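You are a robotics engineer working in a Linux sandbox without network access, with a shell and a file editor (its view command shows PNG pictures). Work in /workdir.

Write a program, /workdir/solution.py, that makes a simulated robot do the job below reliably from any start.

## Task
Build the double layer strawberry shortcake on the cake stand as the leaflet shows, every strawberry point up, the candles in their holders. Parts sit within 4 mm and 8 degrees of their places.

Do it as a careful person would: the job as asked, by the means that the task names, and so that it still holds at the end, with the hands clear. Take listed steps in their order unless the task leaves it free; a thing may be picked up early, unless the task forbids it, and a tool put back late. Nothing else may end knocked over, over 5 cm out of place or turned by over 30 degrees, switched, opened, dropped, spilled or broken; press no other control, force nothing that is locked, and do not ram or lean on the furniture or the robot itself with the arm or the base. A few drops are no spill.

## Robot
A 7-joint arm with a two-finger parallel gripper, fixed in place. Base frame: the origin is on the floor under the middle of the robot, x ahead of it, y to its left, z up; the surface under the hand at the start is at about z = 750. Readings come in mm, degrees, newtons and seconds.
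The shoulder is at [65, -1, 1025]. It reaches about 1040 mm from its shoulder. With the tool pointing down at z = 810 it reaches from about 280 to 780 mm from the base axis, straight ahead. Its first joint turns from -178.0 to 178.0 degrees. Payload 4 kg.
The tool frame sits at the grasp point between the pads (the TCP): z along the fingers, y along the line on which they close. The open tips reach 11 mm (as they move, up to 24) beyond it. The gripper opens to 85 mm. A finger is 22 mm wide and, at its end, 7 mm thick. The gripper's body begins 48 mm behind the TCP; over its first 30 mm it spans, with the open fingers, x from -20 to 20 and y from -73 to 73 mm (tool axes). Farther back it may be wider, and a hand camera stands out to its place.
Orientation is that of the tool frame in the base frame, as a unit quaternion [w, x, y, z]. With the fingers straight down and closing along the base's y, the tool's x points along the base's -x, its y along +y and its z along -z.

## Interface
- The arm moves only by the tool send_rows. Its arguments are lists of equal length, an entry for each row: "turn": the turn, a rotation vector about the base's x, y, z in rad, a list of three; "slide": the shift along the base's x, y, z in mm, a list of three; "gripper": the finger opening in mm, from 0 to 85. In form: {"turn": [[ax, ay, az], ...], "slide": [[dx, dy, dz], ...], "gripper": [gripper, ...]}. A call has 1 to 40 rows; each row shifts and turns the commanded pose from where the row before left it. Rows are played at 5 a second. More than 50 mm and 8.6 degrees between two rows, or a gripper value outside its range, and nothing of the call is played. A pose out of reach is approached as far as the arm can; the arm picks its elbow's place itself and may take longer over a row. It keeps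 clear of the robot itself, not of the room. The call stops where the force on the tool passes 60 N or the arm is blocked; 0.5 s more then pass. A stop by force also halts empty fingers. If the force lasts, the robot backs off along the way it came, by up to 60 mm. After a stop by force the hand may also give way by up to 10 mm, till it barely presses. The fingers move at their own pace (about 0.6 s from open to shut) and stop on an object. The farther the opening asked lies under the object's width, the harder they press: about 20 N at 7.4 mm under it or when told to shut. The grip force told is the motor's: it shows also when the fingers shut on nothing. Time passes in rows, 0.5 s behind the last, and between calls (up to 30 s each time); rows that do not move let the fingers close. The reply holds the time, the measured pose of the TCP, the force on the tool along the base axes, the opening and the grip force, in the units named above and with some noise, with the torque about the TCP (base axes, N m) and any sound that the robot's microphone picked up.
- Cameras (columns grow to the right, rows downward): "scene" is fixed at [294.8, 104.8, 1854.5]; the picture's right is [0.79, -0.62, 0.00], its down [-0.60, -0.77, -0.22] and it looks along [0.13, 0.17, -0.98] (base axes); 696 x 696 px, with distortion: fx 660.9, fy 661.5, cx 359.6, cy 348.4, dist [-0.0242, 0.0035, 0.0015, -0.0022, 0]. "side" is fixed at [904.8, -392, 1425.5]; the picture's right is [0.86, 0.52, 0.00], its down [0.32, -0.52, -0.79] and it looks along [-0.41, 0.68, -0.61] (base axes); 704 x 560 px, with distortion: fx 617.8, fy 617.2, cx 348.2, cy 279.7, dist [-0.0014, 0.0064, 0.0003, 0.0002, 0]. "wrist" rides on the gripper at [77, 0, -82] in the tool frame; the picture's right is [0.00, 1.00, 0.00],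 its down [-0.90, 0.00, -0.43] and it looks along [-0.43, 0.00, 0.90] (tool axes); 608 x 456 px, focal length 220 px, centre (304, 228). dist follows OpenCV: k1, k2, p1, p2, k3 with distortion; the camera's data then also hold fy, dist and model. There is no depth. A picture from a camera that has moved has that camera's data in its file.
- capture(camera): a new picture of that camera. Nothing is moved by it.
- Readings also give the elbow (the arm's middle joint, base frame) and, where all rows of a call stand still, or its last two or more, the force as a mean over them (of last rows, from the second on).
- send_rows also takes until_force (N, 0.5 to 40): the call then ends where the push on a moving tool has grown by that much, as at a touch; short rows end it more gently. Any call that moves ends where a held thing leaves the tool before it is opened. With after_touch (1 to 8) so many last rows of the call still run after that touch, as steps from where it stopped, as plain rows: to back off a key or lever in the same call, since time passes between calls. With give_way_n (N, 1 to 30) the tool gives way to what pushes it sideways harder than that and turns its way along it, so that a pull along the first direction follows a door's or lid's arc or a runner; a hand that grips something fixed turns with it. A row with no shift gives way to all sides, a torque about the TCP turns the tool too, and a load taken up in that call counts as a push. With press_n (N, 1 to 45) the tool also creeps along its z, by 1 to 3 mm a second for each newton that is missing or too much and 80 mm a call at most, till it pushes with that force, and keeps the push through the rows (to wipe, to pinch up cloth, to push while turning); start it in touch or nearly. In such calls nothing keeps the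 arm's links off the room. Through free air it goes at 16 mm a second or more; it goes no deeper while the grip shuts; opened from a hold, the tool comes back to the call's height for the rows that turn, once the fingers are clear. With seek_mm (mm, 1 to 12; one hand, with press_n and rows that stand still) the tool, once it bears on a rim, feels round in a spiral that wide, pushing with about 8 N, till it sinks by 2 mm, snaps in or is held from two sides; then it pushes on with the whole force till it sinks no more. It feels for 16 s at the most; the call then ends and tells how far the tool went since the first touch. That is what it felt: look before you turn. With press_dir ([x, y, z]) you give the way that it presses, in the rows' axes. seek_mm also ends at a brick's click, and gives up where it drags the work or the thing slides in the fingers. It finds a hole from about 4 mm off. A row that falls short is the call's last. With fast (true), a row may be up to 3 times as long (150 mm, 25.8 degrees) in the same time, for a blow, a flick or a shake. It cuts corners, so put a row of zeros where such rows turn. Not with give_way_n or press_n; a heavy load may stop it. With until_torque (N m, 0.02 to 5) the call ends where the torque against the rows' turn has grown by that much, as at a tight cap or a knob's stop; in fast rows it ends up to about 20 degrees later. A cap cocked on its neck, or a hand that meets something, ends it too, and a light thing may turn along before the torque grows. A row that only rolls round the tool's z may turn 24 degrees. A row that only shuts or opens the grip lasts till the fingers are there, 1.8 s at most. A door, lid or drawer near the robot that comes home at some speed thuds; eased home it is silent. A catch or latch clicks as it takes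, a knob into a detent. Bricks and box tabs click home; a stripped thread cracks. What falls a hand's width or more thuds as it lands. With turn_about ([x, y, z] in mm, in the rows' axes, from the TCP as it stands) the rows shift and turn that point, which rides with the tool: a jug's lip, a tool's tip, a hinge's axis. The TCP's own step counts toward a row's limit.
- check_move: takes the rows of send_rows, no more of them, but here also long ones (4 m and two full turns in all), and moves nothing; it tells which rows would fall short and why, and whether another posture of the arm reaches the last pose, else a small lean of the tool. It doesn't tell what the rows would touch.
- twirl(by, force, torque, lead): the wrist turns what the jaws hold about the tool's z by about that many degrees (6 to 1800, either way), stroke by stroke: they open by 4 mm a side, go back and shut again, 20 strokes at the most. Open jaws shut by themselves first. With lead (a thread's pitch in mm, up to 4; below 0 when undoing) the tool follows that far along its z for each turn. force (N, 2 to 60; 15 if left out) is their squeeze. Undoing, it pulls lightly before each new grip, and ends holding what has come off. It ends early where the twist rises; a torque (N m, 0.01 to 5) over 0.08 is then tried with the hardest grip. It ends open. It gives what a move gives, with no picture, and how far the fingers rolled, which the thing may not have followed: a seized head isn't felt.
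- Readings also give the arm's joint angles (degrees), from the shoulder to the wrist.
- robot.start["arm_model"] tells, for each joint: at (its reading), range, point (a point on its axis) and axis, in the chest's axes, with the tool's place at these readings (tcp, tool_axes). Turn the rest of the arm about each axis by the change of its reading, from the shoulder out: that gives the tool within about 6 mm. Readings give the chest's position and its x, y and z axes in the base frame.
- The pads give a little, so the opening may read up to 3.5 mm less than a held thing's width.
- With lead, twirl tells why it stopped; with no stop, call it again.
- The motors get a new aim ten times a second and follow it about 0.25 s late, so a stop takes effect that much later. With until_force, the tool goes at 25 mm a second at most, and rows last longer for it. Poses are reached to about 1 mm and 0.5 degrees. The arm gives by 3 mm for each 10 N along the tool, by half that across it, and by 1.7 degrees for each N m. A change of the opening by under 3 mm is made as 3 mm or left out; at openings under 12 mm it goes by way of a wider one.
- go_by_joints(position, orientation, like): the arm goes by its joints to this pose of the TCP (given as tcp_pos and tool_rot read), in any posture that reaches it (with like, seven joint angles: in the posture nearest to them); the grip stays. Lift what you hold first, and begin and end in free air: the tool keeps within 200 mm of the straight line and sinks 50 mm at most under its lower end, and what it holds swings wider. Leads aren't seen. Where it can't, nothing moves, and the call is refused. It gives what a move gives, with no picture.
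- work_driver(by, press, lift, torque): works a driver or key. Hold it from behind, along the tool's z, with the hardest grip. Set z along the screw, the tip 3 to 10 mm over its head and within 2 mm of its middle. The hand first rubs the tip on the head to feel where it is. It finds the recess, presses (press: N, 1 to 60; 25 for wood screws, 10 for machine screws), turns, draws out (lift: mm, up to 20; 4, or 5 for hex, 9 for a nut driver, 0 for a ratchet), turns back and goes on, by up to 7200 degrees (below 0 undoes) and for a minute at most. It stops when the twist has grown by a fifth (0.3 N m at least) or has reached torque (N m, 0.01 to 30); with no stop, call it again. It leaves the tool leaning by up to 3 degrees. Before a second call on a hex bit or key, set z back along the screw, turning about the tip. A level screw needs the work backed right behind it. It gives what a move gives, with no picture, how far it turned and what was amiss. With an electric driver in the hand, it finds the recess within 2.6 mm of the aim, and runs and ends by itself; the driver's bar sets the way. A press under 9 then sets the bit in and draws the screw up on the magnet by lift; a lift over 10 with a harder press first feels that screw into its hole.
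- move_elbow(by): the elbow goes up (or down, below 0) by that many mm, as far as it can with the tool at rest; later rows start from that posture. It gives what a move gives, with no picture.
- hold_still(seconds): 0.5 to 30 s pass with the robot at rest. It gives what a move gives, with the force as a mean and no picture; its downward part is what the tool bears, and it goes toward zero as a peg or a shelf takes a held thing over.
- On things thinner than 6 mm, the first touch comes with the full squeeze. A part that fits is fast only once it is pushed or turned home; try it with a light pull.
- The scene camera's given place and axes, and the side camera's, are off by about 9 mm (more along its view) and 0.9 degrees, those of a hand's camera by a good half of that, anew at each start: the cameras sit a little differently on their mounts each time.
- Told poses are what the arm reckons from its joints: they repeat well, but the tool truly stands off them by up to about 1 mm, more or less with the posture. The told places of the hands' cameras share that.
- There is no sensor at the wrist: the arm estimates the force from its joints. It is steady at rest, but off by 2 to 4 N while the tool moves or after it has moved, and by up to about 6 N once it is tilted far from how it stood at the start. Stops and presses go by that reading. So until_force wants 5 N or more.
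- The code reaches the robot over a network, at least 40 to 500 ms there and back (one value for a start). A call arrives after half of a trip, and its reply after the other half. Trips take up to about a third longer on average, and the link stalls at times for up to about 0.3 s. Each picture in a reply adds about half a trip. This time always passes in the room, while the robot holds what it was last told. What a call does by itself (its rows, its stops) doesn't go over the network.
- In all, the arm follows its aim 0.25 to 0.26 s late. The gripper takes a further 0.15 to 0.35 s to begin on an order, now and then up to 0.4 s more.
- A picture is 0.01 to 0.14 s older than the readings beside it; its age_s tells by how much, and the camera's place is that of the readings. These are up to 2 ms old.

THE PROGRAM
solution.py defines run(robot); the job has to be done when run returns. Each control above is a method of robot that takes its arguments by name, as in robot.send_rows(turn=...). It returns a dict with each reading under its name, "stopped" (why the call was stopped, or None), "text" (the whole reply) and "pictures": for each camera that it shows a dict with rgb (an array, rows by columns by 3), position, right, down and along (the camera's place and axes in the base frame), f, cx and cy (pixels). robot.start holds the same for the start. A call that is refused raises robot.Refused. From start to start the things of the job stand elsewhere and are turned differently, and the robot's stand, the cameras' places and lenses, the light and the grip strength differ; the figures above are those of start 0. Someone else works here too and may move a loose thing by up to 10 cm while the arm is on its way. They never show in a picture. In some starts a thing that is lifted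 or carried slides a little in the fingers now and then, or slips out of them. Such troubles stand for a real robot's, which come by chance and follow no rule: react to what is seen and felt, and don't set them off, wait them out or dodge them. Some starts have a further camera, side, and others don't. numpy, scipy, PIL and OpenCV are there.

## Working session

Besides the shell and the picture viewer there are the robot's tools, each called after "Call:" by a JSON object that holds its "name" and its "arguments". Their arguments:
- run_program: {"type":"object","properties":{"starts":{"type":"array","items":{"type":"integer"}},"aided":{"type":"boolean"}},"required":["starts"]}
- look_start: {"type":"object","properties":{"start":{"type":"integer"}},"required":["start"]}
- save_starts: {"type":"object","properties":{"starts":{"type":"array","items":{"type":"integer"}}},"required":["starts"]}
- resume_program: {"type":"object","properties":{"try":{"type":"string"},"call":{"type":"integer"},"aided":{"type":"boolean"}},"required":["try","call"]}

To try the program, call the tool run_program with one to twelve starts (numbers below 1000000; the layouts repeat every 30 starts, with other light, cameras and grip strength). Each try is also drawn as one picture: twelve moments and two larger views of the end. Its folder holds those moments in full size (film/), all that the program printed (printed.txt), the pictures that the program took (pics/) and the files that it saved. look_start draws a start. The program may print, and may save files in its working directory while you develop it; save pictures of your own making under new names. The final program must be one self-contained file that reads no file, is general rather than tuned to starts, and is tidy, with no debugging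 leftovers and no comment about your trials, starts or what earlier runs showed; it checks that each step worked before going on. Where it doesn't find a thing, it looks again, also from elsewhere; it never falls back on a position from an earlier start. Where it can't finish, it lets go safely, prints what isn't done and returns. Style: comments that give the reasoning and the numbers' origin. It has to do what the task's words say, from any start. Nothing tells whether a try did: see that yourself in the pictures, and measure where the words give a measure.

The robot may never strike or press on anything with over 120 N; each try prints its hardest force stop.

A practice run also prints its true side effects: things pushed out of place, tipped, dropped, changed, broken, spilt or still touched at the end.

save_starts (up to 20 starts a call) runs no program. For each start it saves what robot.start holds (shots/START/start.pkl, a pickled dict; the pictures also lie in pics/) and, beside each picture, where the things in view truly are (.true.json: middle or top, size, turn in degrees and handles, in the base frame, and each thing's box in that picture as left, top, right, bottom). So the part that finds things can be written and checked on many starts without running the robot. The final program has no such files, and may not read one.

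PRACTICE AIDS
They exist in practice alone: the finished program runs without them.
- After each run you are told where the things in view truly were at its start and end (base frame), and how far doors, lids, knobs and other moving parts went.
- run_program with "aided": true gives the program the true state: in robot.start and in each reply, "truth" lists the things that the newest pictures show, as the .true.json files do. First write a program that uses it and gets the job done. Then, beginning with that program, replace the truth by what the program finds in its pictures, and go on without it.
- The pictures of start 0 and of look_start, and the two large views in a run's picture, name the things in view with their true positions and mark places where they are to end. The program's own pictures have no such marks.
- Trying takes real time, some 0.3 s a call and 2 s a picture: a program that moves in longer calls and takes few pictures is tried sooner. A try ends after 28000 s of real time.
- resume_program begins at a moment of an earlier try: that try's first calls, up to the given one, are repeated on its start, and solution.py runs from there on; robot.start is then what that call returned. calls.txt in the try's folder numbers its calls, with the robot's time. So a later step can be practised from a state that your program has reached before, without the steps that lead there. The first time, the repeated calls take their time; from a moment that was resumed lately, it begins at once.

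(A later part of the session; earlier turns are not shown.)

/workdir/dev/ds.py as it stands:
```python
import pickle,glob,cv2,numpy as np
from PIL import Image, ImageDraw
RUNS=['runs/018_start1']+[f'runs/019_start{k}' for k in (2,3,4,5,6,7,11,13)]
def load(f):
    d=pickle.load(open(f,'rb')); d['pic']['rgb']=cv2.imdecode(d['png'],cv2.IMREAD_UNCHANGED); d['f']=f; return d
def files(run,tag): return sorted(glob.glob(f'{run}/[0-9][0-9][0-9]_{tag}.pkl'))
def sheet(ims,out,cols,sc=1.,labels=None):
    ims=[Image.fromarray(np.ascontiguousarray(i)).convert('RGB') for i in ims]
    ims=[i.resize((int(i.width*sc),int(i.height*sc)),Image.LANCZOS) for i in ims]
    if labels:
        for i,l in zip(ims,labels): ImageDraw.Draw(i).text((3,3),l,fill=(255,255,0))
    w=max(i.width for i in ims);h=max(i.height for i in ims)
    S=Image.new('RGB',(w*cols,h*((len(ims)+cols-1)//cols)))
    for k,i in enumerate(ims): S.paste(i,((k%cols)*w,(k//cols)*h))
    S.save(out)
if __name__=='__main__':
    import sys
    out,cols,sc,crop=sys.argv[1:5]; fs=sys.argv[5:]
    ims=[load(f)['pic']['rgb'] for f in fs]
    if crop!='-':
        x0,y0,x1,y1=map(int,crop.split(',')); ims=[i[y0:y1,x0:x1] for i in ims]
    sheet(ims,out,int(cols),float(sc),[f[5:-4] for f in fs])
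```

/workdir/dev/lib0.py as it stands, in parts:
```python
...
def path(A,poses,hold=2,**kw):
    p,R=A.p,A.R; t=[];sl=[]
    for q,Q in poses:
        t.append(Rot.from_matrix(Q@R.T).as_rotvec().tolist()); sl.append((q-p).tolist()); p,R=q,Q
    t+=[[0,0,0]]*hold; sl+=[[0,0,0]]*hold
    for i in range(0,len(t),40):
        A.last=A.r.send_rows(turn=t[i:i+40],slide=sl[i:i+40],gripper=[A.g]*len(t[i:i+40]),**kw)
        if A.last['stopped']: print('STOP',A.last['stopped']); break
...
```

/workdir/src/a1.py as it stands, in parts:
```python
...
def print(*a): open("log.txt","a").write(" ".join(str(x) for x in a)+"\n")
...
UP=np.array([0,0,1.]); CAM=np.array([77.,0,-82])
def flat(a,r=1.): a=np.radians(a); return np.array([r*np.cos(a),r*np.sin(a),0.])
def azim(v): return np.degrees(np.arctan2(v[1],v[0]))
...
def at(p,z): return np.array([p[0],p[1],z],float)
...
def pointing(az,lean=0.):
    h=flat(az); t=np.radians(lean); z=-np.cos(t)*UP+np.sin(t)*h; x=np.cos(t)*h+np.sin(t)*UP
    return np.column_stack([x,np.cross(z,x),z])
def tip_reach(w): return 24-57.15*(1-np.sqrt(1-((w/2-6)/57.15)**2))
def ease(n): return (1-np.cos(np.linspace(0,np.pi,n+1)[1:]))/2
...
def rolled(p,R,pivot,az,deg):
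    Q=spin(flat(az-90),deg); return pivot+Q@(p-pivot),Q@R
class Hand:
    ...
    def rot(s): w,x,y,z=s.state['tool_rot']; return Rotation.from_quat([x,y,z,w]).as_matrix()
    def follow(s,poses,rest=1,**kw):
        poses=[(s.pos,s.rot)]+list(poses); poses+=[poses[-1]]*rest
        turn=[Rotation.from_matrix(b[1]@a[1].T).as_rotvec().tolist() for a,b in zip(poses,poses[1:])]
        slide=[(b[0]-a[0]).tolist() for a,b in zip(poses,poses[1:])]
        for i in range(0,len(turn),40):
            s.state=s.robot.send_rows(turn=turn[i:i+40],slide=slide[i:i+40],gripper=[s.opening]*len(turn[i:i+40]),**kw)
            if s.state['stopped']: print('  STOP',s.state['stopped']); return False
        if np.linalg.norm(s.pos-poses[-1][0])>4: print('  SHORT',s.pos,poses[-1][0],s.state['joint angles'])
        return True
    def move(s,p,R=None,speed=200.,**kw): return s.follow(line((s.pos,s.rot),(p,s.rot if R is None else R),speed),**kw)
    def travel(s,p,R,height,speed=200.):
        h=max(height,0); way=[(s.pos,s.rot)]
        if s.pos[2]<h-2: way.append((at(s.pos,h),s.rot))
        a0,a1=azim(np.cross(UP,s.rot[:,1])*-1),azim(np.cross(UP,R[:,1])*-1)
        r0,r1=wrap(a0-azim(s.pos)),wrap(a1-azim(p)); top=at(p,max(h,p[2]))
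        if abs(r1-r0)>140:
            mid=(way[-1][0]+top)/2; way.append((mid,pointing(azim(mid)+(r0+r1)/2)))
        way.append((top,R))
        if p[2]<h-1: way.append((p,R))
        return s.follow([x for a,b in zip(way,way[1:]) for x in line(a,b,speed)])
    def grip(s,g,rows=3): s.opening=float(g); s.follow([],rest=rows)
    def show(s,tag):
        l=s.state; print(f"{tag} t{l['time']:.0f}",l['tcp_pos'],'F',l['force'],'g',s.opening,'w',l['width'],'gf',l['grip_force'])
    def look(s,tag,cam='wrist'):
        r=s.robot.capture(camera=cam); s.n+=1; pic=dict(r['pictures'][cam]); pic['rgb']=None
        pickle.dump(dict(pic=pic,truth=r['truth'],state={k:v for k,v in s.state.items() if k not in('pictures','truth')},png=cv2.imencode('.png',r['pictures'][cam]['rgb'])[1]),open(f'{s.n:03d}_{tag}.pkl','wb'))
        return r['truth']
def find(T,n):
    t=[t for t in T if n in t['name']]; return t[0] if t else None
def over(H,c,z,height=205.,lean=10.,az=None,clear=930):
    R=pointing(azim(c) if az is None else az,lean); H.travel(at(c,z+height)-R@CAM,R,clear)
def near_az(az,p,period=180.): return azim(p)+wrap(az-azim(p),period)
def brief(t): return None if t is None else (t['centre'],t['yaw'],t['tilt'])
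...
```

View /workdir/view/a.png

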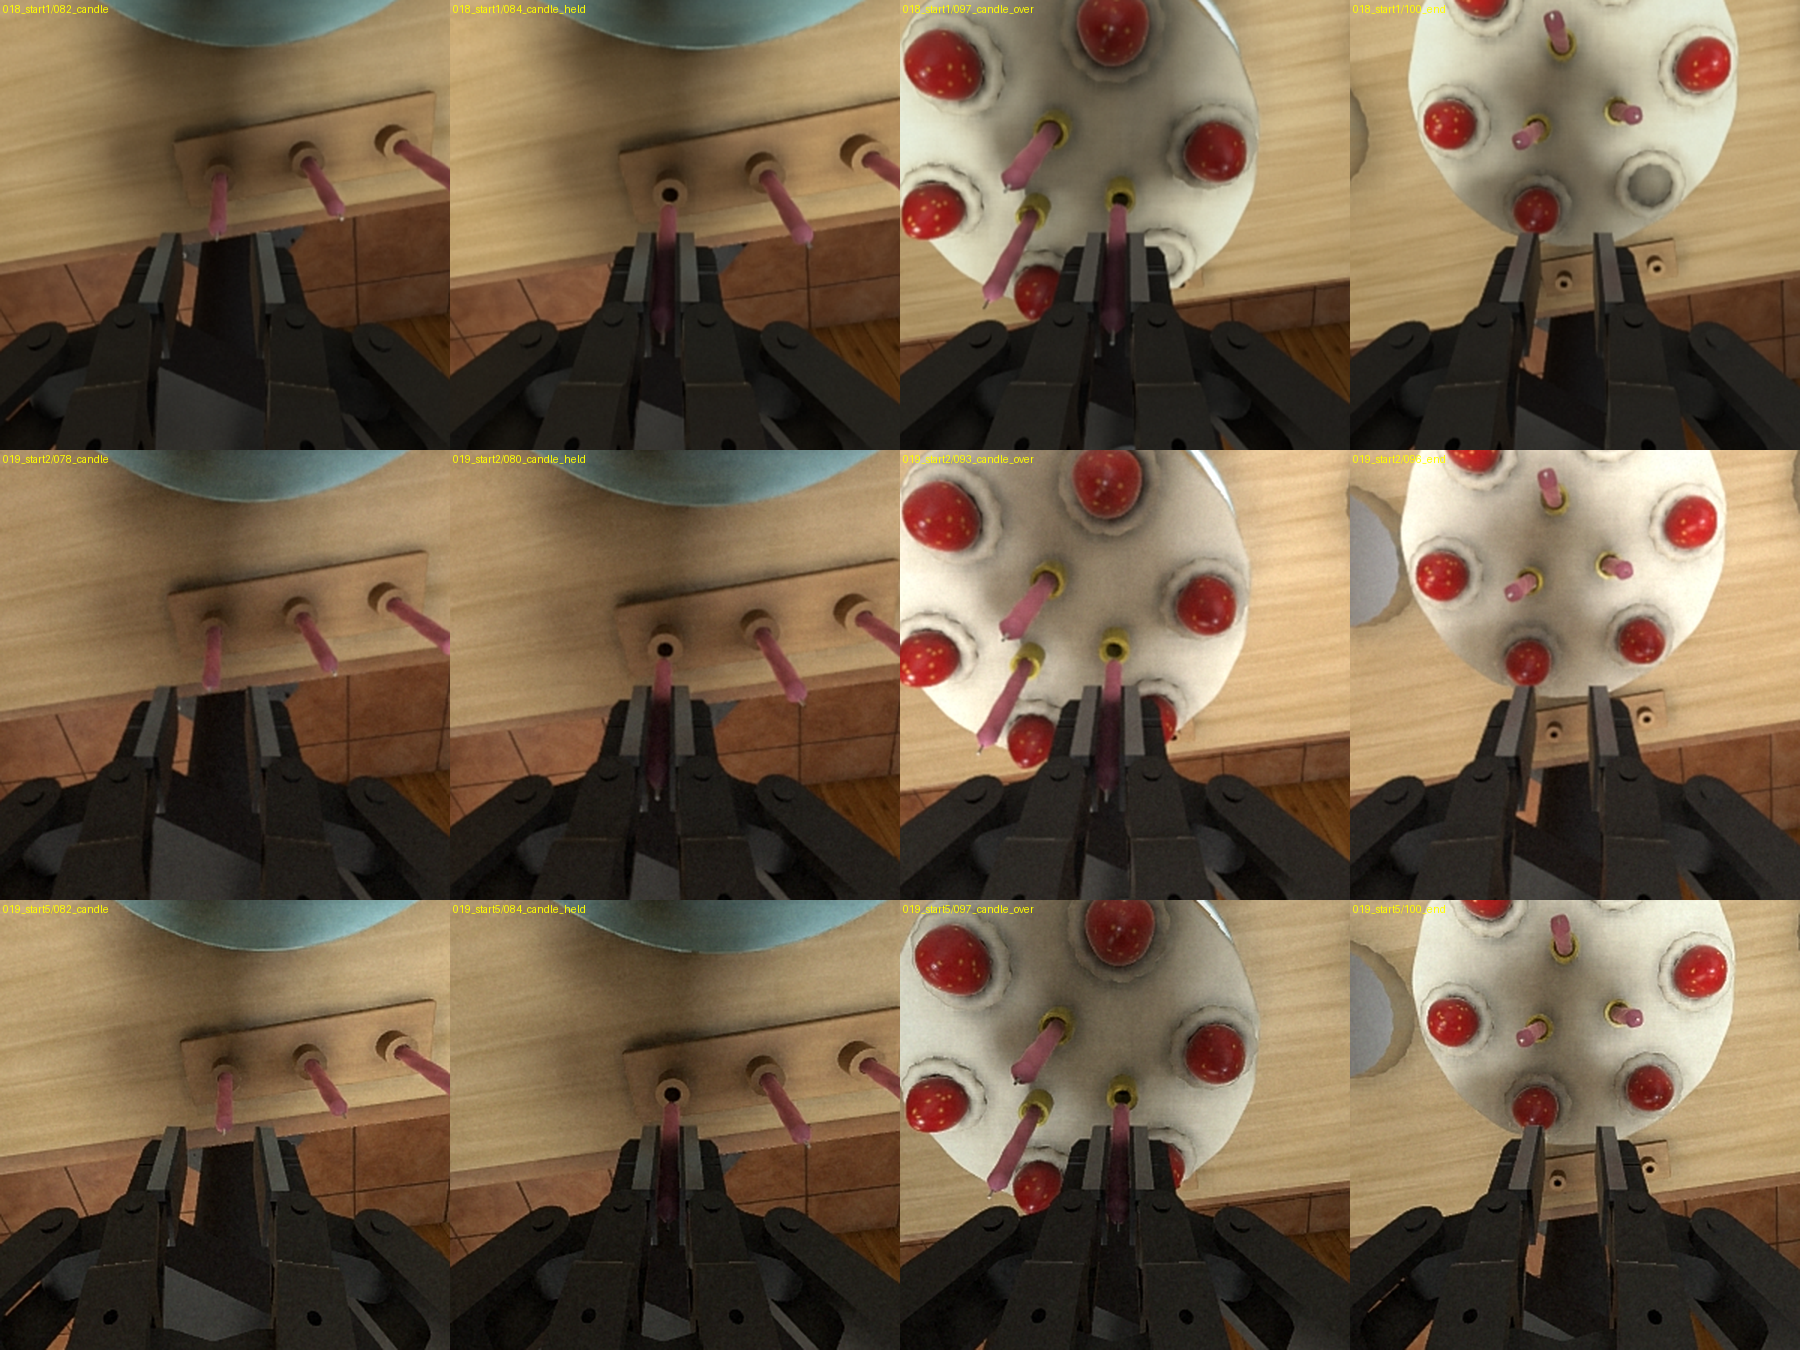

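```bash
cd /workdir; cat > /tmp/q.py <<'E'
import sys; sys.path.insert(0,'dev')
from ds import *
for run in ['runs/019_start2','runs/019_start11','runs/019_start13','runs/019_start5']:
    for tag in ['top','top_pinched','rolled','landed','top_on']:
        d=load(files(run,tag)[0]); t=[t for t in d['truth'] if 'top' in t['name']]
        print(run[5:],tag,t[0] if t else None)
d=load(files('runs/019_start2','end')[0])
for t in d['truth'][:5]: print(t)
print(d['state'].keys()); print(d['state']['text'])
E
python /tmp/q.py | cut -c1-330; cat dev/lib0.py; for i in 10 11 12 13 14; do echo "# t$i"; cat dev/t$i.py | cut -c1-220 | head -24; done
```

```text
019_start2 top {'name': 'top sponge layer', 'centre': [753.0, 198.0, 816.0], 'size': [195.0, 195.0, 53.0], 'yaw': -34.0, 'tilt': 0, 'foot_top_z': [790.0, 843.0]}
019_start2 top_pinched {'name': 'top sponge layer', 'centre': [753.0, 198.0, 816.0], 'size': [195.0, 195.0, 53.0], 'yaw': -34.0, 'tilt': 0, 'foot_top_z': [790.0, 843.0]}
019_start2 rolled {'name': 'top sponge layer', 'centre': [736.0, 199.0, 840.0], 'size': [195.0, 195.0, 53.0], 'yaw': -36.0, 'tilt': 25, 'foot_top_z': [760.0, 920.0]}
019_start2 landed {'name': 'top sponge layer', 'centre': [531.0, 380.0, 883.0], 'size': [195.0, 195.0, 53.0], 'yaw': -43.0, 'tilt': 0, 'foot_top_z': [857.0, 910.0]}
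019_start2 top_on {'name': 'top sponge layer', 'centre': [531.0, 380.0, 883.0], 'size': [195.0, 195.0, 53.0], 'yaw': -43.0, 'tilt': 0, 'foot_top_z': [857.0, 910.0]}
019_start11 top {'name': 'top sponge layer', 'centre': [767.0, 181.0, 816.0], 'size': [195.0, 195.0, 53.0], 'yaw': -35.0, 'tilt': 0, 'foot_top_z': [790.0, 843.0]}
019_start11 top_pinched {'name': 'top sponge layer', 'centre': [767.0, 183.0, 816.0], 'size': [195.0, 195.0, 53.0], 'yaw': -35.0, 'tilt': 1, 'foot_top_z': [788.0, 844.0]}
019_start11 rolled {'name': 'top sponge layer', 'centre': [757.0, 180.0, 816.0], 'size': [195.0, 195.0, 53.0], 'yaw': -29.0, 'tilt': 0, 'foot_top_z': [790.0, 843.0]}
019_start11 landed {'name': 'top sponge layer', 'centre': [757.0, 180.0, 816.0], 'size': [195.0, 195.0, 53.0], 'yaw': -29.0, 'tilt': 0, 'foot_top_z': [790.0, 843.0]}
019_start11 top_on {'name': 'top sponge layer', 'centre': [757.0, 180.0, 816.0], 'size': [195.0, 195.0, 53.0], 'yaw': -29.0, 'tilt': 0, 'foot_top_z': [790.0, 843.0]}
019_start13 top {'name': 'top sponge layer', 'centre': [767.0, 181.0, 816.0], 'size': [195.0, 195.0, 53.0], 'yaw': -35.0, 'tilt': 0, 'foot_top_z': [790.0, 843.0]}
019_start13 top_pinched {'name': 'top sponge layer', 'centre': [767.0, 181.0, 816.0], 'size': [195.0, 195.0, 53.0], 'yaw': -35.0, 'tilt': 0, 'foot_top_z': [790.0, 843.0]}
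019_start13 rolled {'name': 'top sponge layer', 'centre': [764.0, 182.0, 821.0], 'size': [195.0, 195.0, 53.0], 'yaw': -35.0, 'tilt': 5, 'foot_top_z': [784.0, 858.0]}
019_start13 landed {'name': 'top sponge layer', 'centre': [644.0, 273.0, 845.0], 'size': [195.0, 195.0, 53.0], 'yaw': -27.0, 'tilt': 42, 'foot_top_z': [747.0, 943.0]}
019_start13 top_on {'name': 'top sponge layer', 'centre': [644.0, 273.0, 845.0], 'size': [195.0, 195.0, 53.0], 'yaw': -27.0, 'tilt': 42, 'foot_top_z': [747.0, 943.0]}
019_start5 top {'name': 'top sponge layer', 'centre': [758.0, 195.0, 816.0], 'size': [195.0, 195.0, 53.0], 'yaw': -35.0, 'tilt': 0, 'foot_top_z': [790.0, 843.0]}
019_start5 top_pinched {'name': 'top sponge layer', 'centre': [758.0, 195.0, 816.0], 'size': [195.0, 195.0, 53.0], 'yaw': -35.0, 'tilt': 0, 'foot_top_z': [790.0, 843.0]}
019_start5 rolled {'name': 'top sponge layer', 'centre': [741.0, 197.0, 840.0], 'size': [195.0, 195.0, 53.0], 'yaw': -36.0, 'tilt': 25, 'foot_top_z': [760.0, 919.0]}
019_start5 landed {'name': 'top sponge layer', 'centre': [539.0, 379.0, 883.0], 'size': [195.0, 195.0, 53.0], 'yaw': -41.0, 'tilt': 0, 'foot_top_z': [857.0, 910.0]}
019_start5 top_on {'name': 'top sponge layer', 'centre': [539.0, 379.0, 883.0], 'size': [195.0, 195.0, 53.0], 'yaw': -44.0, 'tilt': 0, 'foot_top_z': [857.0, 910.0]}
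{'name': 'cake stand', 'centre': [532.0, 380.0, 777.0], 'size': [244.0, 244.0, 30.0], 'yaw': -44.0, 'tilt': 0, 'foot_top_z': [762.0, 792.0]}
{'name': 'bottom sponge layer', 'centre': [531.0, 379.0, 821.0], 'size': [195.0, 195.0, 71.0], 'yaw': -43.0, 'tilt': 0, 'foot_top_z': [785.0, 856.0]}
{'name': 'top sponge layer', 'centre': [531.0, 380.0, 882.0], 'size': [195.0, 195.0, 53.0], 'yaw': -43.0, 'tilt': 0, 'foot_top_z': [855.0, 908.0]}
{'name': 'hulled strawberry', 'centre': [586.0, 328.0, 839.0], 'size': [28.0, 28.0, 30.0], 'yaw': -68.0, 'tilt': 0, 'foot_top_z': [824.0, 854.0]}
{'name': 'hulled strawberry', 'centre': [607.0, 383.0, 839.0], 'size': [28.0, 28.0, 30.0], 'yaw': -20.0, 'tilt': 0, 'foot_top_z': [824.0, 854.0]}
dict_keys(['stopped', 'text', 'time', 'tcp_pos', 'tool_rot', 'force', 'torque', 'width', 'grip_force', 'joint angles', 'elbow', "joints allow a turn about the tool's z of", 'chest position', 'chest axes'])
time: 574.4
tcp_pos: [481.0, 343.9, 1006.3]
tool_rot: [-0.024, 0.949, 0.304, 0.083]
force: [-0.4, -0.4, 1.4]
torque: [0.04, 0.02, -0.09]
width: 19.6
grip_force: 0.1
joint angles: [39.1, 26.7, -0.7, 79.8, 1.4, 63.6, -4.8]
elbow: [209.9, 114.9, 1401.1]
joints allow a turn about the tool's z of: [210.0, -220.0]
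chest position: [0.0, -0.0, 1024.7]
chest axes: [[1.0, 0.0, 0.0], [0.0, 1.0, 0.0], [0.0, 0.0, 1.0]]
import numpy as np, cv2, pickle, time
from scipy.spatial.transform import Rotation as Rot

def quat2R(q): return Rot.from_quat([q[1],q[2],q[3],q[0]]).as_matrix()
def R2quat(R):
    q=Rot.from_matrix(R).as_quat(); return [float(q[3]),float(q[0]),float(q[1]),float(q[2])]
def pose(az, tilt=0.0):
    """camera side (tool x) towards azimuth az; tilt leans the fingers towards az"""
    a=np.radians(az); t=np.radians(tilt)
    h=np.array([np.cos(a),np.sin(a),0]); up=np.array([0,0,1.])
    z=-np.cos(t)*up+np.sin(t)*h
    x=np.cos(t)*h+np.sin(t)*up
    return np.column_stack([x,np.cross(z,x),z])
def ext(w): return 24-57.15*(1-np.sqrt(1-((w/2-6)/57.15)**2))
class Arm:
    def __init__(s,robot):
        s.r=robot; s.last=robot.start; s.g=float(min(85,robot.start['width'])); s.goal=s.p
    @property
    def p(s): return np.array(s.last['tcp_pos'],float)
    @property
    def R(s): return quat2R(s.last['tool_rot'])
    def go(s,p,R=None,g=None,step=40,ang=7.5,hold=0,**kw):
        R=s.R if R is None else R
        if g is not None: s.g=float(g)
        d=np.asarray(p,float)-s.p; rv=Rot.from_matrix(R@s.R.T).as_rotvec()
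        n=max(1,int(np.ceil(np.linalg.norm(d)/step)),int(np.ceil(np.degrees(np.linalg.norm(rv))/ang)))
        t=[(rv/n).tolist()]*n+[[0,0,0]]*hold; sl=[(d/n).tolist()]*n+[[0,0,0]]*hold
        for i in range(0,len(t),40):
            s.last=s.r.send_rows(turn=t[i:i+40],slide=sl[i:i+40],gripper=[s.g]*len(t[i:i+40]),**kw)
            if s.last['stopped']: print('STOP',s.last['stopped']); break
        s.goal=np.asarray(p,float)
        return s.last
    def grip(s,g,n=3):
        s.g=float(g); s.last=s.r.send_rows(turn=[[0,0,0]]*n,slide=[[0,0,0]]*n,gripper=[s.g]*n)
    def joints(s,p,R,like):
        s.last=s.r.go_by_joints(position=[float(v) for v in p],orientation=R2quat(R),like=like); s.goal=np.asarray(p,float)
    def show(s,tag='',q=False):
        l=s.last
        print(tag,l['tcp_pos'],'F',l['force'],'g',s.g,'w',l['width'],'gf',l['grip_force'],l['joint angles'] if q else '', [x for x in l['text'].split('\n') if x.split(':')[0] not in ('mean force','time','tcp_pos','tool_rot','force','torque','width','grip_force','joint angles','elbow','chest position','chest axes') and not x.startswith('joints allow')])
    def snap(s,cam='wrist',tag=None):
        r=s.r.capture(camera=cam); pic=r['pictures'][cam]
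        if tag:
            r=dict(r); r['last']={k:v for k,v in s.last.items()}; pickle.dump(r,open(f'{tag}.pkl','wb'))
        return pic
def truth(r,name): return [(t['centre'],t['yaw'],t['tilt']) for t in r['truth'] if name in t['name']]
Z=np.array([0,0,1.])
def tr(robot,*n):
    r=robot.capture(camera='side' if 'side' in robot.start['pictures'] else 'scene'); return [(t['centre'],t['yaw'],t['tilt']) for t in r['truth'] if any(k in t['name'] for k in n)]
def pol(r,a): return np.array([r*np.cos(np.radians(a)),r*np.sin(np.radians(a)),0])
def watch(A,n=3):
    o=[(A.last['width'],A.last['grip_force'])]
    for i in range(n):
        A.last=A.r.hold_still(seconds=1 if i<2 else 2); o.append((A.last['width'],A.last['grip_force']))
    return o
def path(A,poses,hold=2,**kw):
    p,R=A.p,A.R; t=[];sl=[]
    for q,Q in poses:
        t.append(Rot.from_matrix(Q@R.T).as_rotvec().tolist()); sl.append((q-p).tolist()); p,R=q,Q
    t+=[[0,0,0]]*hold; sl+=[[0,0,0]]*hold
    for i in range(0,len(t),40):
        A.last=A.r.send_rows(turn=t[i:i+40],slide=sl[i:i+40],gripper=[A.g]*len(t[i:i+40]),**kw)
        if A.last['stopped']: print('STOP',A.last['stopped']); break
def rolled(p,R,P0,az,th):
    Q=Rot.from_rotvec(-np.radians(th)*pol(1,az+90)).as_matrix(); return P0+Q@(p-P0),Q@R
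from scipy.spatial.transform import Slerp
def smooth(A,p,R,n,hold=2):
    p0,R0=A.p,A.R; rv=Rot.from_matrix(R@R0.T).as_rotvec(); s=(1-np.cos(np.linspace(0,np.pi,n+1)[1:]))/2
    path(A,[(p0+(p-p0)*k,Rot.from_rotvec(rv*k).as_matrix()@R0) for k in s],hold)
def ease(a,b,n): return a+(b-a)*(1-np.cos(np.linspace(0,np.pi,n+1)[1:]))/2
def rel(A,robot,name='top'):
    t=tr(robot,name)[0]; return t,np.round((np.array(t[0])-A.p)@A.R,1).tolist()
# t10
def tr(robot,n='bottom'):
    r=robot.capture(camera='side'); return [(t['centre'],t['yaw'],t['tilt']) for t in r['truth'] if n in t['name']]
def watch(A,n=3):
    o=[(A.last['width'],A.last['grip_force'])]
    for i in range(n):
        A.last=A.r.hold_still(seconds=1 if i<2 else 3); o.append((A.last['width'],A.last['grip_force']))
    return o
def run(robot):
    A=Arm(robot); Z=np.array([0,0,1.])
    A.joints([298,349,950],pose(45),[45,20,0,90,0,70,0])
    C=np.array([363,584,0.]); R=pose(45)
    A.go(C+930*Z,R); A.snap(tag='b0')
    A.grip(76); z0=828.5+ext(52); A.go(C+z0*Z,R,step=10,hold=2); A.show('at')
    for g in [70,67,64,61,58,55,52,49,46]:
        A.grip(g,1); print(g,watch(A),A.p)
        if g<=52:
            A.go(C+(z0+5)*Z,R,step=1.5,hold=2); t=tr(robot); A.show(f'lift {t}')
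            if t[0][0][2]>=827: break
            A.go(C+z0*Z,R,step=1.5,hold=2); A.show('back')
    A.go(C+(z0+20)*Z,R,step=2,hold=2); A.show(f'lift {tr(robot)}')
    A.last=robot.hold_still(seconds=10); A.show(f'still {tr(robot)}')
    A.go(C+(z0+1)*Z,R,step=3); A.grip(80); robot.hold_still(seconds=4)
    A.grip(85); A.go(C+930*Z,R); A.snap(tag='b1')
# t11
def run(robot):
    A=Arm(robot)
    A.joints([298,349,950],pose(45),[45,20,0,90,0,70,0])
    C=np.array([363,584,0.]); S=np.array([547,365,0.])
    a=-57.5; p=C+pol(80,a); R=pose(a+90); z=828+2.5+23.5
    A.go(p+930*Z,R,g=42); A.snap(tag='b0'); A.go(p+z*Z,R,step=10,hold=2); A.show('at',1)
    for g in [28,25,22,19,16]:
        A.grip(g,1); print(g,watch(A),A.p)
        if A.last['grip_force']>4.5: break
    A.snap(tag='p0'); print(tr(robot,'bottom','stand'))
    A.go(p+(z+8)*Z,R,step=2,hold=2); A.show(f'lift {tr(robot,"bottom","stand")}'); A.snap(tag='p1')
    q=S+pol(80,-67.5)
    for k in range(1,9):
        s=k/8; A.go(p+(q-p)*s+(z+(8 if k<4 else 4))*Z,pose(a+90-10*s),step=8,hold=1); A.show(f'{k} {tr(robot,"bottom","stand")}')
    A.go(q+(z+1)*Z,step=2,hold=2); A.show(f'down {tr(robot,"bottom","stand")}'); A.grip(42); A.go(q+930*Z); A.go(S+930*Z,pose(45),g=85); A.snap(tag='p2');A.show(f'end {tr(robot,"bottom","stand")}')
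    A.go(C+930*Z,pose(45)); A.snap(tag='ring')
# t12
def run(robot):
    A=Arm(robot)
    A.go([500,300,980],pose(20)); 
    T=np.array([767,181,0.]); az=-5; tl=15
    R=pose(az,tl); c=T+pol(13.5,az)
    tip=c+Z*(828+1.5+11*np.sin(np.radians(tl)))+pol(1.5,az)
    p=tip-R[:,2]*ext(54)
    A.go(p+[0,0,60],R,g=72); A.snap(tag='s0'); A.go(p,R,step=10,hold=2); A.show('at',1); print(p)
    for g in [64,61,58,55,52,49,46]:
        A.grip(g,1); print(g,watch(A),A.p, tr(robot,'top'))
        if A.last['grip_force']>4.3:
            A.go(p+8*Z,R,step=2,hold=2); t=tr(robot,'top'); A.show(f'lift {t}')
            A.go(p+16*Z,R,step=2,hold=2); t=tr(robot,'top'); A.show(f'lift {t}')
            break
    A.snap(tag='s1')
    for h in (30,45,60):
        A.go(p+h*Z,R,step=3,hold=2); A.show(f'lift {tr(robot,"top")}')
        if A.last['grip_force']<1: break
    for i in range(3):
        A.last=robot.hold_still(seconds=5); A.show(f'still {tr(robot,"top")}')
    A.snap(tag='s2')
    A.go(p+1*Z,R,step=3,hold=2); A.show(f'down {tr(robot,"top")}')
    A.grip(72); robot.hold_still(seconds=4); A.go(p+[0,0,60],R); A.snap(tag='s3')
# t13
def run(robot):
    A=Arm(robot)
    A.go([500,300,980],pose(20)); 
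    T=np.array([767,181,0.]); S=np.array([547,359,0.]); az=-5; tl=12
    R=pose(az,tl); c=T+pol(13.5,az)
    tip=c+Z*(828+1+11*np.sin(np.radians(tl)))+pol(1.5,az)
    p=tip-R[:,2]*ext(53)
    A.go(p+[0,0,60],R,g=72); A.snap(tag='s0'); A.go(p,R,step=10,hold=2); A.show('at',1); print(p)
    for g in [63,60,57,54,51,48]:
        A.grip(g,1); print(g,watch(A,2),A.p)
    A.snap(tag='s1')
    P0=T-pol(63,az)+790*Z; TH=22
    path(A,[rolled(p,R,P0,az,th) for th in np.linspace(0,TH,12)[1:]]); A.show(f'rolled {tr(robot,"top")}'); A.snap(tag='s2')
    p1,R1=rolled(p,R,P0,az,TH)
    A.go(p1+20*Z,R1,step=4,hold=2); A.show(f'lift {tr(robot,"top")}')
    if A.last['grip_force']<2: return
    A.go(p1+95*Z,R1,step=10,hold=2); A.show(f'lift {tr(robot,"top")}'); A.snap(tag='s3')
    Y=Rot.from_euler('z',-6,degrees=True).as_matrix(); az2=az-6
    q=S+Y@(p-T)+67.5*Z; Q=Y@R; P1=S-pol(86,az2)+857.5*Z
    q1,Q1=rolled(q,Q,P1,az2,TH)
    A.go(q1+15*Z,Q1,step=15,hold=2); A.show(f'over {tr(robot,"top")}'); A.snap(tag='s4')
    for i in range(2):
        A.last=robot.hold_still(seconds=5); A.show(f'still {tr(robot,"top")}')
    A.snap(tag='s5')
# t14
def run(robot):
    A=Arm(robot)
    A.go([500,300,980],pose(20)); 
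    T=np.array([767,181,0.]); S=np.array([547,359,0.]); az=-5; tl=12
    R=pose(az,tl); c=T+pol(13.5,az)
    tip=c+Z*(828+1+11*np.sin(np.radians(tl)))+pol(1.5,az)
    p=tip-R[:,2]*ext(53)
    A.go(p+[0,0,60],R,g=72); A.snap(tag='s0'); A.go(p,R,step=10,hold=2); A.show('at',1); print(p)
    for g in [62.5,59.5,56.5,53.5,50.5,47.5]:
        A.grip(g,1); print(g,watch(A,2),A.p)
    A.snap(tag='s1'); print(rel(A,robot))
    P0=T-pol(63,az)+790*Z; TH=27
    path(A,[rolled(p,R,P0,az,th) for th in ease(0,TH,20)]); A.show(f'rolled {rel(A,robot)}'); A.snap(tag='s2')
    p1,R1=rolled(p,R,P0,az,TH)
    smooth(A,p1+15*Z,R1,10); A.show(f'lift {rel(A,robot)}'); A.snap(tag='s3')
    if A.last['grip_force']<2: return
    smooth(A,p1+110*Z,R1,15); A.show(f'lift {rel(A,robot)}'); A.snap(tag='s4')
    Y=Rot.from_euler('z',-6,degrees=True).as_matrix(); az2=az-6
    q=S+Y@(p-T)+67.5*Z; Q=Y@R; P1=S-pol(86,az2)+857.5*Z
    q1,Q1=rolled(q,Q,P1,az2,TH)
    smooth(A,q1+30*Z,Q1,30); A.show(f'over {rel(A,robot)}'); A.snap(tag='s5')
    A.last=robot.hold_still(seconds=10); A.show(f'still {rel(A,robot)}')
    smooth(A,q1+8*Z,Q1,10); A.show(f'touch {rel(A,robot)}'); A.snap(tag='s6')
    path(A,[(lambda a,b:(a+8*Z*th/TH,b))(*rolled(q,Q,P1,az2,th)) for th in ease(TH,0,20)]); A.show(f'down {tr(robot,"top","bottom")} {rel(A,robot)}'); A.snap(tag='s7')
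```

```bash
cd /workdir; python dev/ds.py view/a.png 4 1.5 154,100,454,400 $(for r in runs/019_start11 runs/019_start13 runs/019_start2; do ls $r/*_top_near.pkl $r/*_top_pinched.pkl $r/*_rolled.pkl $r/*_lifted.pkl; done); grep -n "" runs/019_start11/calls.txt | sed -n '135,160p' | head -5; cat runs/017_start0/printed.txt | head -40 | cut -c1-200
```

```text
135:135 303.8 s send_rows
136:136 304.1 s capture
137:137 308.1 s send_rows
138:138 308.5 s capture
139:139 310.6 s send_rows
at [([547.0, 365.0, 777.0], -45.0, 0), ([546.0, 359.0, 822.0], -41.0, 0)] [546.0, 358.6, 846.9] F [-0.3, -0.4, 0.5] g 78.0 w 78.1 gf 0.0  []
68 [(68.0, 0.0), (68.0, 0.1), (68.0, 0.0)] [546.1 358.6 847. ]
65 [(66.3, 2.8), (65.9, 1.8), (65.9, 2.1)] [546.4 358.5 846.7]
62 [(64.0, 6.0), (64.0, 5.5), (64.0, 6.1)] [547.2 358.  849.4]
59 [(62.3, 7.7), (61.9, 7.2), (62.3, 8.2)] [547.4 358.5 850. ]
[([547.0, 365.0, 777.0], -45.0, 0), ([547.0, 359.0, 821.0], -41.0, 1)]
moved [([547.0, 365.0, 777.0], -45.0, 0), ([546.0, 361.0, 819.0], -41.0, 3)] [547.1, 363.9, 847.9] F [-2.4, -2.5, 8.6] g 59.0 w 61.9 gf 8.1  []
twist 46 [([548.0, 365.0, 777.0], -45.0, 0), ([545.0, 363.0, 819.0], -40.0, 4)] [546.6, 366.2, 846.3] F [-1.0, 1.6, 5.3] g 59.0 w 61.6 gf 6.9  []
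twist 36 [([548.0, 365.0, 777.0], -45.0, 0), ([545.0, 363.0, 820.0], -40.0, 3)] [547.5, 364.9, 846.2] F [0.1, 0.2, 5.4] g 59.0 w 61.6 gf 6.6  []
twist 41 [([548.0, 365.0, 777.0], -45.0, 0), ([545.0, 363.0, 821.0], -40.0, 2)] [546.6, 364.9, 846.2] F [0.2, 1.4, 4.8] g 59.0 w 62.3 gf 8.2  []
shift (5, 0, 0) [([548.0, 365.0, 777.0], -45.0, 0), ([548.0, 361.0, 820.0], -39.0, 2)] [550.9, 363.2, 846.1] F [-3.1, -1.2, 6.1] g 59.0 w 61.9 gf 7.7  []
shift (0, 5, 0) [([548.0, 365.0, 777.0], -45.0, 0), ([546.0, 366.0, 820.0], -38.0, 3)] [548.9, 369.8, 847.0] F [-0.2, -3.2, 5.2] g 59.0 w 61.6 gf 6.9  []
shift (-5, 0, 0) [([548.0, 365.0, 777.0], -45.0, 0), ([541.0, 365.0, 820.0], -37.0, 3)] [542.1, 367.4, 847.8] F [2.5, 1.9, 4.8] g 59.0 w 61.2 gf 6.5  []
shift (0, -5, 0) [([548.0, 365.0, 777.0], -45.0, 0), ([544.0, 362.0, 819.0], -36.0, 3)] [545.7, 362.3, 847.3] F [-0.5, 3.8, 5.4] g 59.0 w 61.9 gf 7.3  []
shift (0, 0, 0) [([548.0, 365.0, 777.0], -45.0, 0), ([544.0, 362.0, 818.0], -36.0, 3)] [546.3, 362.1, 846.0] F [-3.8, -2.1, 5.8] g 59.0 w 61.6 gf 7.2  []
end [([548.0, 365.0, 777.0], -45.0, 0), ([543.0, 363.0, 821.0], -35.0, 0)] [547.7, 364.2, 925.5] F [-0.9, -0.1, -0.1] g 78.0 w 78.5 gf 0.0  []
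[{'name': 'cake stand', 'centre': [548.0, 365.0, 777.0], 'size': [244.0, 244.0, 30.0], 'yaw': -45.0, 'tilt': 0, 'foot_top_z': [762.0, 792.0]}, {'name': 'bottom sponge layer', 'centre': [543.0, 363.0, 
14 [(13.7, 0.1), (13.7, 0.1), (13.7, 0.0)]
8 [(8.0, 0.9), (8.0, 1.0), (8.0, 1.2)]
5 [(8.0, 6.6), (8.0, 6.5), (8.0, 6.8)]
up [415.9, 233.5, 856.7] F [-0.2, -0.1, -0.2] g 5.0 w 8.0 gf 6.4  []
[{'name': 'cake stand', 'centre': [548.0, 365.0, 777.0], 'size': [244.0, 244.0, 30.0], 'yaw': -45.0, 'tilt': 0, 'foot_top_z': [762.0, 792.0]}, {'name': 'bottom sponge layer', 'centre': [543.0, 363.0, 
over [732.3, 184.3, 956.0] F [0.1, 0.1, -0.4] g 5.0 w 8.0 gf 6.6 [15.3, 69.8, 6.7, 2.2, -6.8, 107.5, -1.3] ['out of reach, approached as far as the arm can: row 9 (row 9: joint 4 at its end (1 is at t
hover [740.6, 183.0, 908.7] F [0.0, 0.7, -0.3] g 5.0 w 8.0 gf 7.0  []
d 6 [739.9, 183.2, 904.9] F [-1.5, -0.3, 0.1] g 5.0 w 8.0 gf 6.8  []
d 3 [740.5, 183.6, 901.6] F [0.0, -1.0, 0.1] g 5.0 w 8.0 gf 6.6  []
d 0 [740.0, 182.8, 899.8] F [0.1, 1.5, -0.5] g 5.0 w 8.0 gf 6.6  []
d -3 [740.4, 183.4, 895.9] F [0.1, 1.5, -0.5] g 5.0 w 8.0 gf 6.8  []
d -6 [739.7, 183.5, 892.8] F [0.1, 0.1, -0.1] g 5.0 w 8.0 gf 6.6  []
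d -9 [739.8, 183.5, 890.4] F [-0.5, 0.9, 0.3] g 5.0 w 8.0 gf 6.6  []
d -12 [740.3, 183.5, 887.3] F [-1.6, 0.7, -0.7] g 5.0 w 8.0 gf 7.1  []
d -14 [740.4, 183.6, 885.1] F [-1.3, 0.2, 1.3] g 5.0 w 8.0 gf 6.8  []
d -16 [740.4, 183.5, 883.5] F [-1.3, 0.2, 2.0] g 5.0 w 8.0 gf 6.8  []
[{'name': 'cake stand', 'centre': [548.0, 365.0, 777.0], 'size': [244.0, 244.0, 30.0], 'yaw': -45.0, 'tilt': 0, 'foot_top_z': [762.0, 792.0]}, {'name': 'bottom sponge layer', 'centre': [543.0, 363.0, 
```

View /workdir/view/a.png

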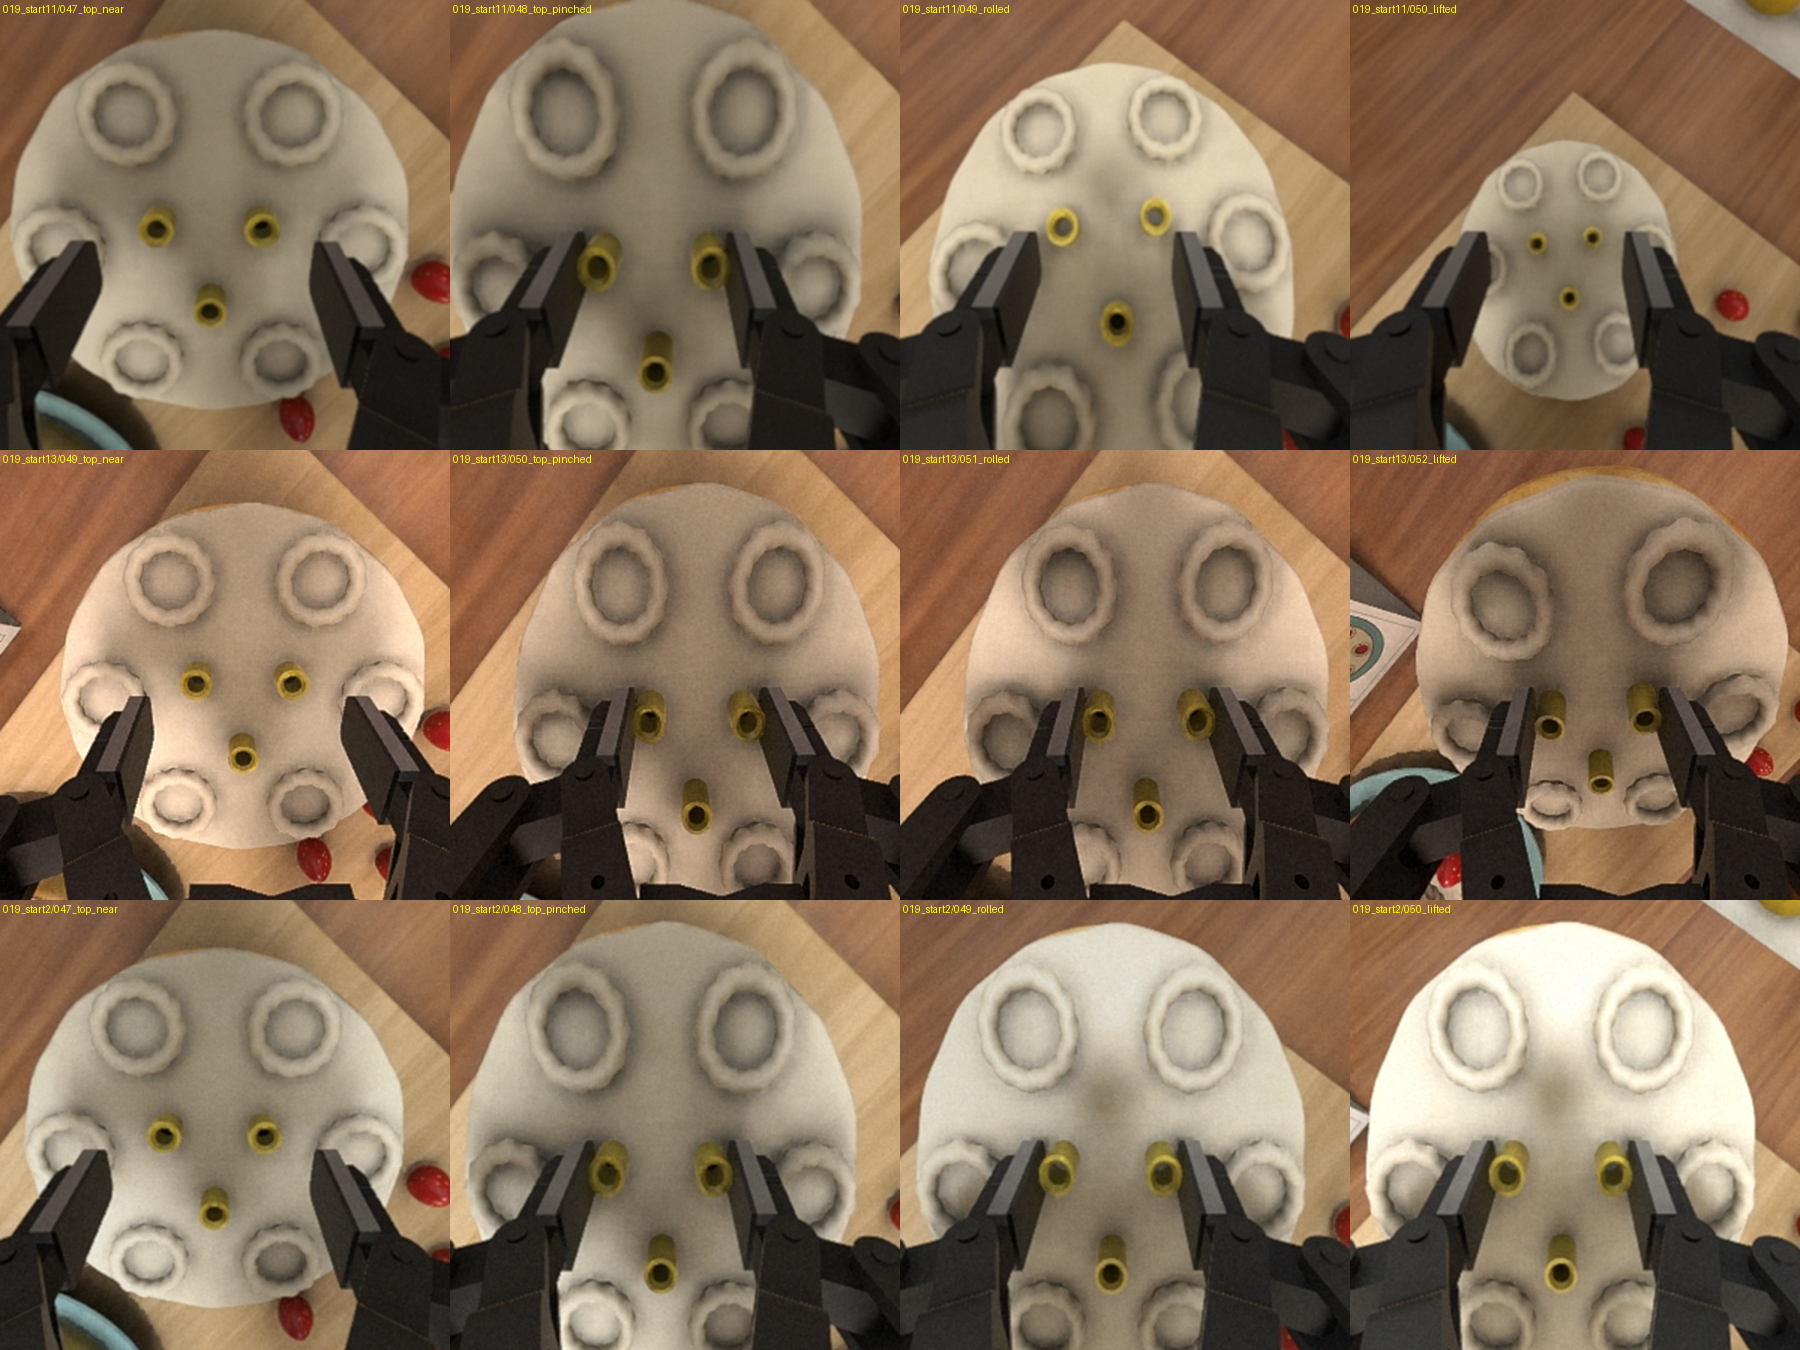

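```bash
cd /workdir; sed -n '1,/^def run/p' src/a1.py | head -n -1 > dev/lib1.py
python - <<'E'
s=open('/workdir/dev/lib1.py').read()
old=s[s.index("    def follow"):s.index("    def move(")]
new='''    def follow(s,poses,rest=1,**kw):
        poses=list(poses) or [s.aim]; poses+=[poses[-1]]*rest; s.aim=poses[-1]; k=0
        while poses and k<6:
            P=[(s.pos,s.rot)]+poses[:40]
            turn=[Rotation.from_matrix(b[1]@a[1].T).as_rotvec().tolist() for a,b in zip(P,P[1:])]
            slide=[(b[0]-a[0]).tolist() for a,b in zip(P,P[1:])]
            s.state=s.robot.send_rows(turn=turn,slide=slide,gripper=[s.opening]*len(turn),**kw); done=len(turn)
            if s.state['stopped']:
                k+=1; print('  STOP',s.state['stopped'][:45],s.state['width'],s.state['grip_force'])
                if 'left the tool' not in s.state['stopped']: return False
                done=int(np.argmin([np.linalg.norm(p-s.pos)+100*np.linalg.norm(R-s.rot) for p,R in poses[:40]]))+1
            poses=poses[done:]
        if np.linalg.norm(s.pos-s.aim[0])>4: print('  SHORT',s.pos,s.aim[0],s.state['joint angles'])
        return True
    def wait(s,t): s.state=s.robot.hold_still(seconds=t)
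    @property
    def wf(s): return f"{s.state['width']}/{s.state['grip_force']}"
'''
s=s.replace(old,new)
s=s.replace("    def grip(s,g,rows=3): s.opening=float(g); s.follow([],rest=rows)","    def grip(s,g,rows=3): s.opening=float(g); s.state=s.robot.send_rows(turn=[[0,0,0]]*rows,slide=[[0,0,0]]*rows,gripper=[s.opening]*rows); s.stop='!' if s.state['stopped'] else ''")
open('/workdir/dev/lib1.py','w').write(s)
E
cat > dev/t20.py <<'E'
def run(robot):
    H=Hand(robot); T=robot.start['truth']; S=np.array(find(T,'stand')['centre']); board=762.; kit=find(T,'stand')['yaw']
    R=pointing(azim(S),5); p=at(S,1130)-R@CAM-flat(azim(S),60)
    q=Rotation.from_matrix(R).as_quat(); H.state=robot.go_by_joints(position=p.tolist(),orientation=[q[3],*q[:3]],like=[azim(S),20,0,90,0,70,0])
    T=H.look('survey'); berries=[np.array(t['centre']) for t in T if 'straw' in t['name']]; U=np.array(find(T,'top')['centre'])
    H.grip(0,4); print('shut',H.wf); o=[]
    for g in (45,32.5,29.5,26.5,45,26.5,45,29.5,26.5,45,50,47): H.grip(g,1); o.append(f'{g}:{H.wf}')
    print(*o)
    pats=[(32.5,29.5,26.5),(29.5,26.5),(26.5,),(29,26),(28.5,25.5)]
    for b,pat in zip(berries,pats):
        R=pointing(azim(b)); H.opening=45.; H.travel(at(b,board+32+30),R,880); H.move(at(b,board+32),speed=100); o=[]
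        for k in range(6):
            for g in pat: H.grip(g,1)
            a=H.wf+H.stop; H.wait(.5); o.append(a+' '+H.wf); H.grip(45,1)
        print(pat,*o,sep=' | ')
    H.opening=72.; over(H,U,board+66,height=170,lean=15); T=H.look('top'); t=find(T,'top'); U=np.array(t['centre']); print('top',brief(t))
    for final in (53.5,50.5,49,47.5):
        az=near_az(t['yaw']+30,U,120); R=pointing(az,12)
        p=at(U+flat(az,15),board+68.5+11*np.sin(np.radians(12)))-R[:,2]*tip_reach(53)
        H.move(p+40*UP,R); H.move(p+40*UP,R); H.look('top_near'); H.move(p,speed=50); H.move(p); o=[]
        for g in np.arange(final,65.6,3)[::-1]:
            H.grip(g,1); a=H.wf+H.stop; H.wait(1); a+=' '+H.wf; H.wait(1); o.append(f'{g}: {a} {H.wf}')
        print(*o,sep=' | '); H.show('pinched')
        def rel(tag):
            t=find(H.look(tag),'top'); H.show(f"{tag} {brief(t)} {np.round((t['centre']-H.pos)@H.rot,0)}"); return t
        piv=at(U-flat(az,62),board+28); path=[(lambda a,b:(a+2*UP*min(1,4*s),b))(*rolled(p,R,piv,az,26*s)) for s in ease(18)]
        H.follow(path); t=rel('rolled')
        if t['tilt']>15:
            H.move(H.pos+12*UP,speed=20); rel('lifted'); H.wait(10); rel('waited'); H.move(*path[-1],speed=20)
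        H.follow(path[::-1]+[(p,R)]); rel('back'); H.grip(72,1); H.wait(8); H.move(p+40*UP,R); t=find(H.look('top_after'),'top'); U=np.array(t['centre']); print(brief(t))
E
cat dev/lib1.py dev/t20.py > solution.py
```

```text
(no output)
```

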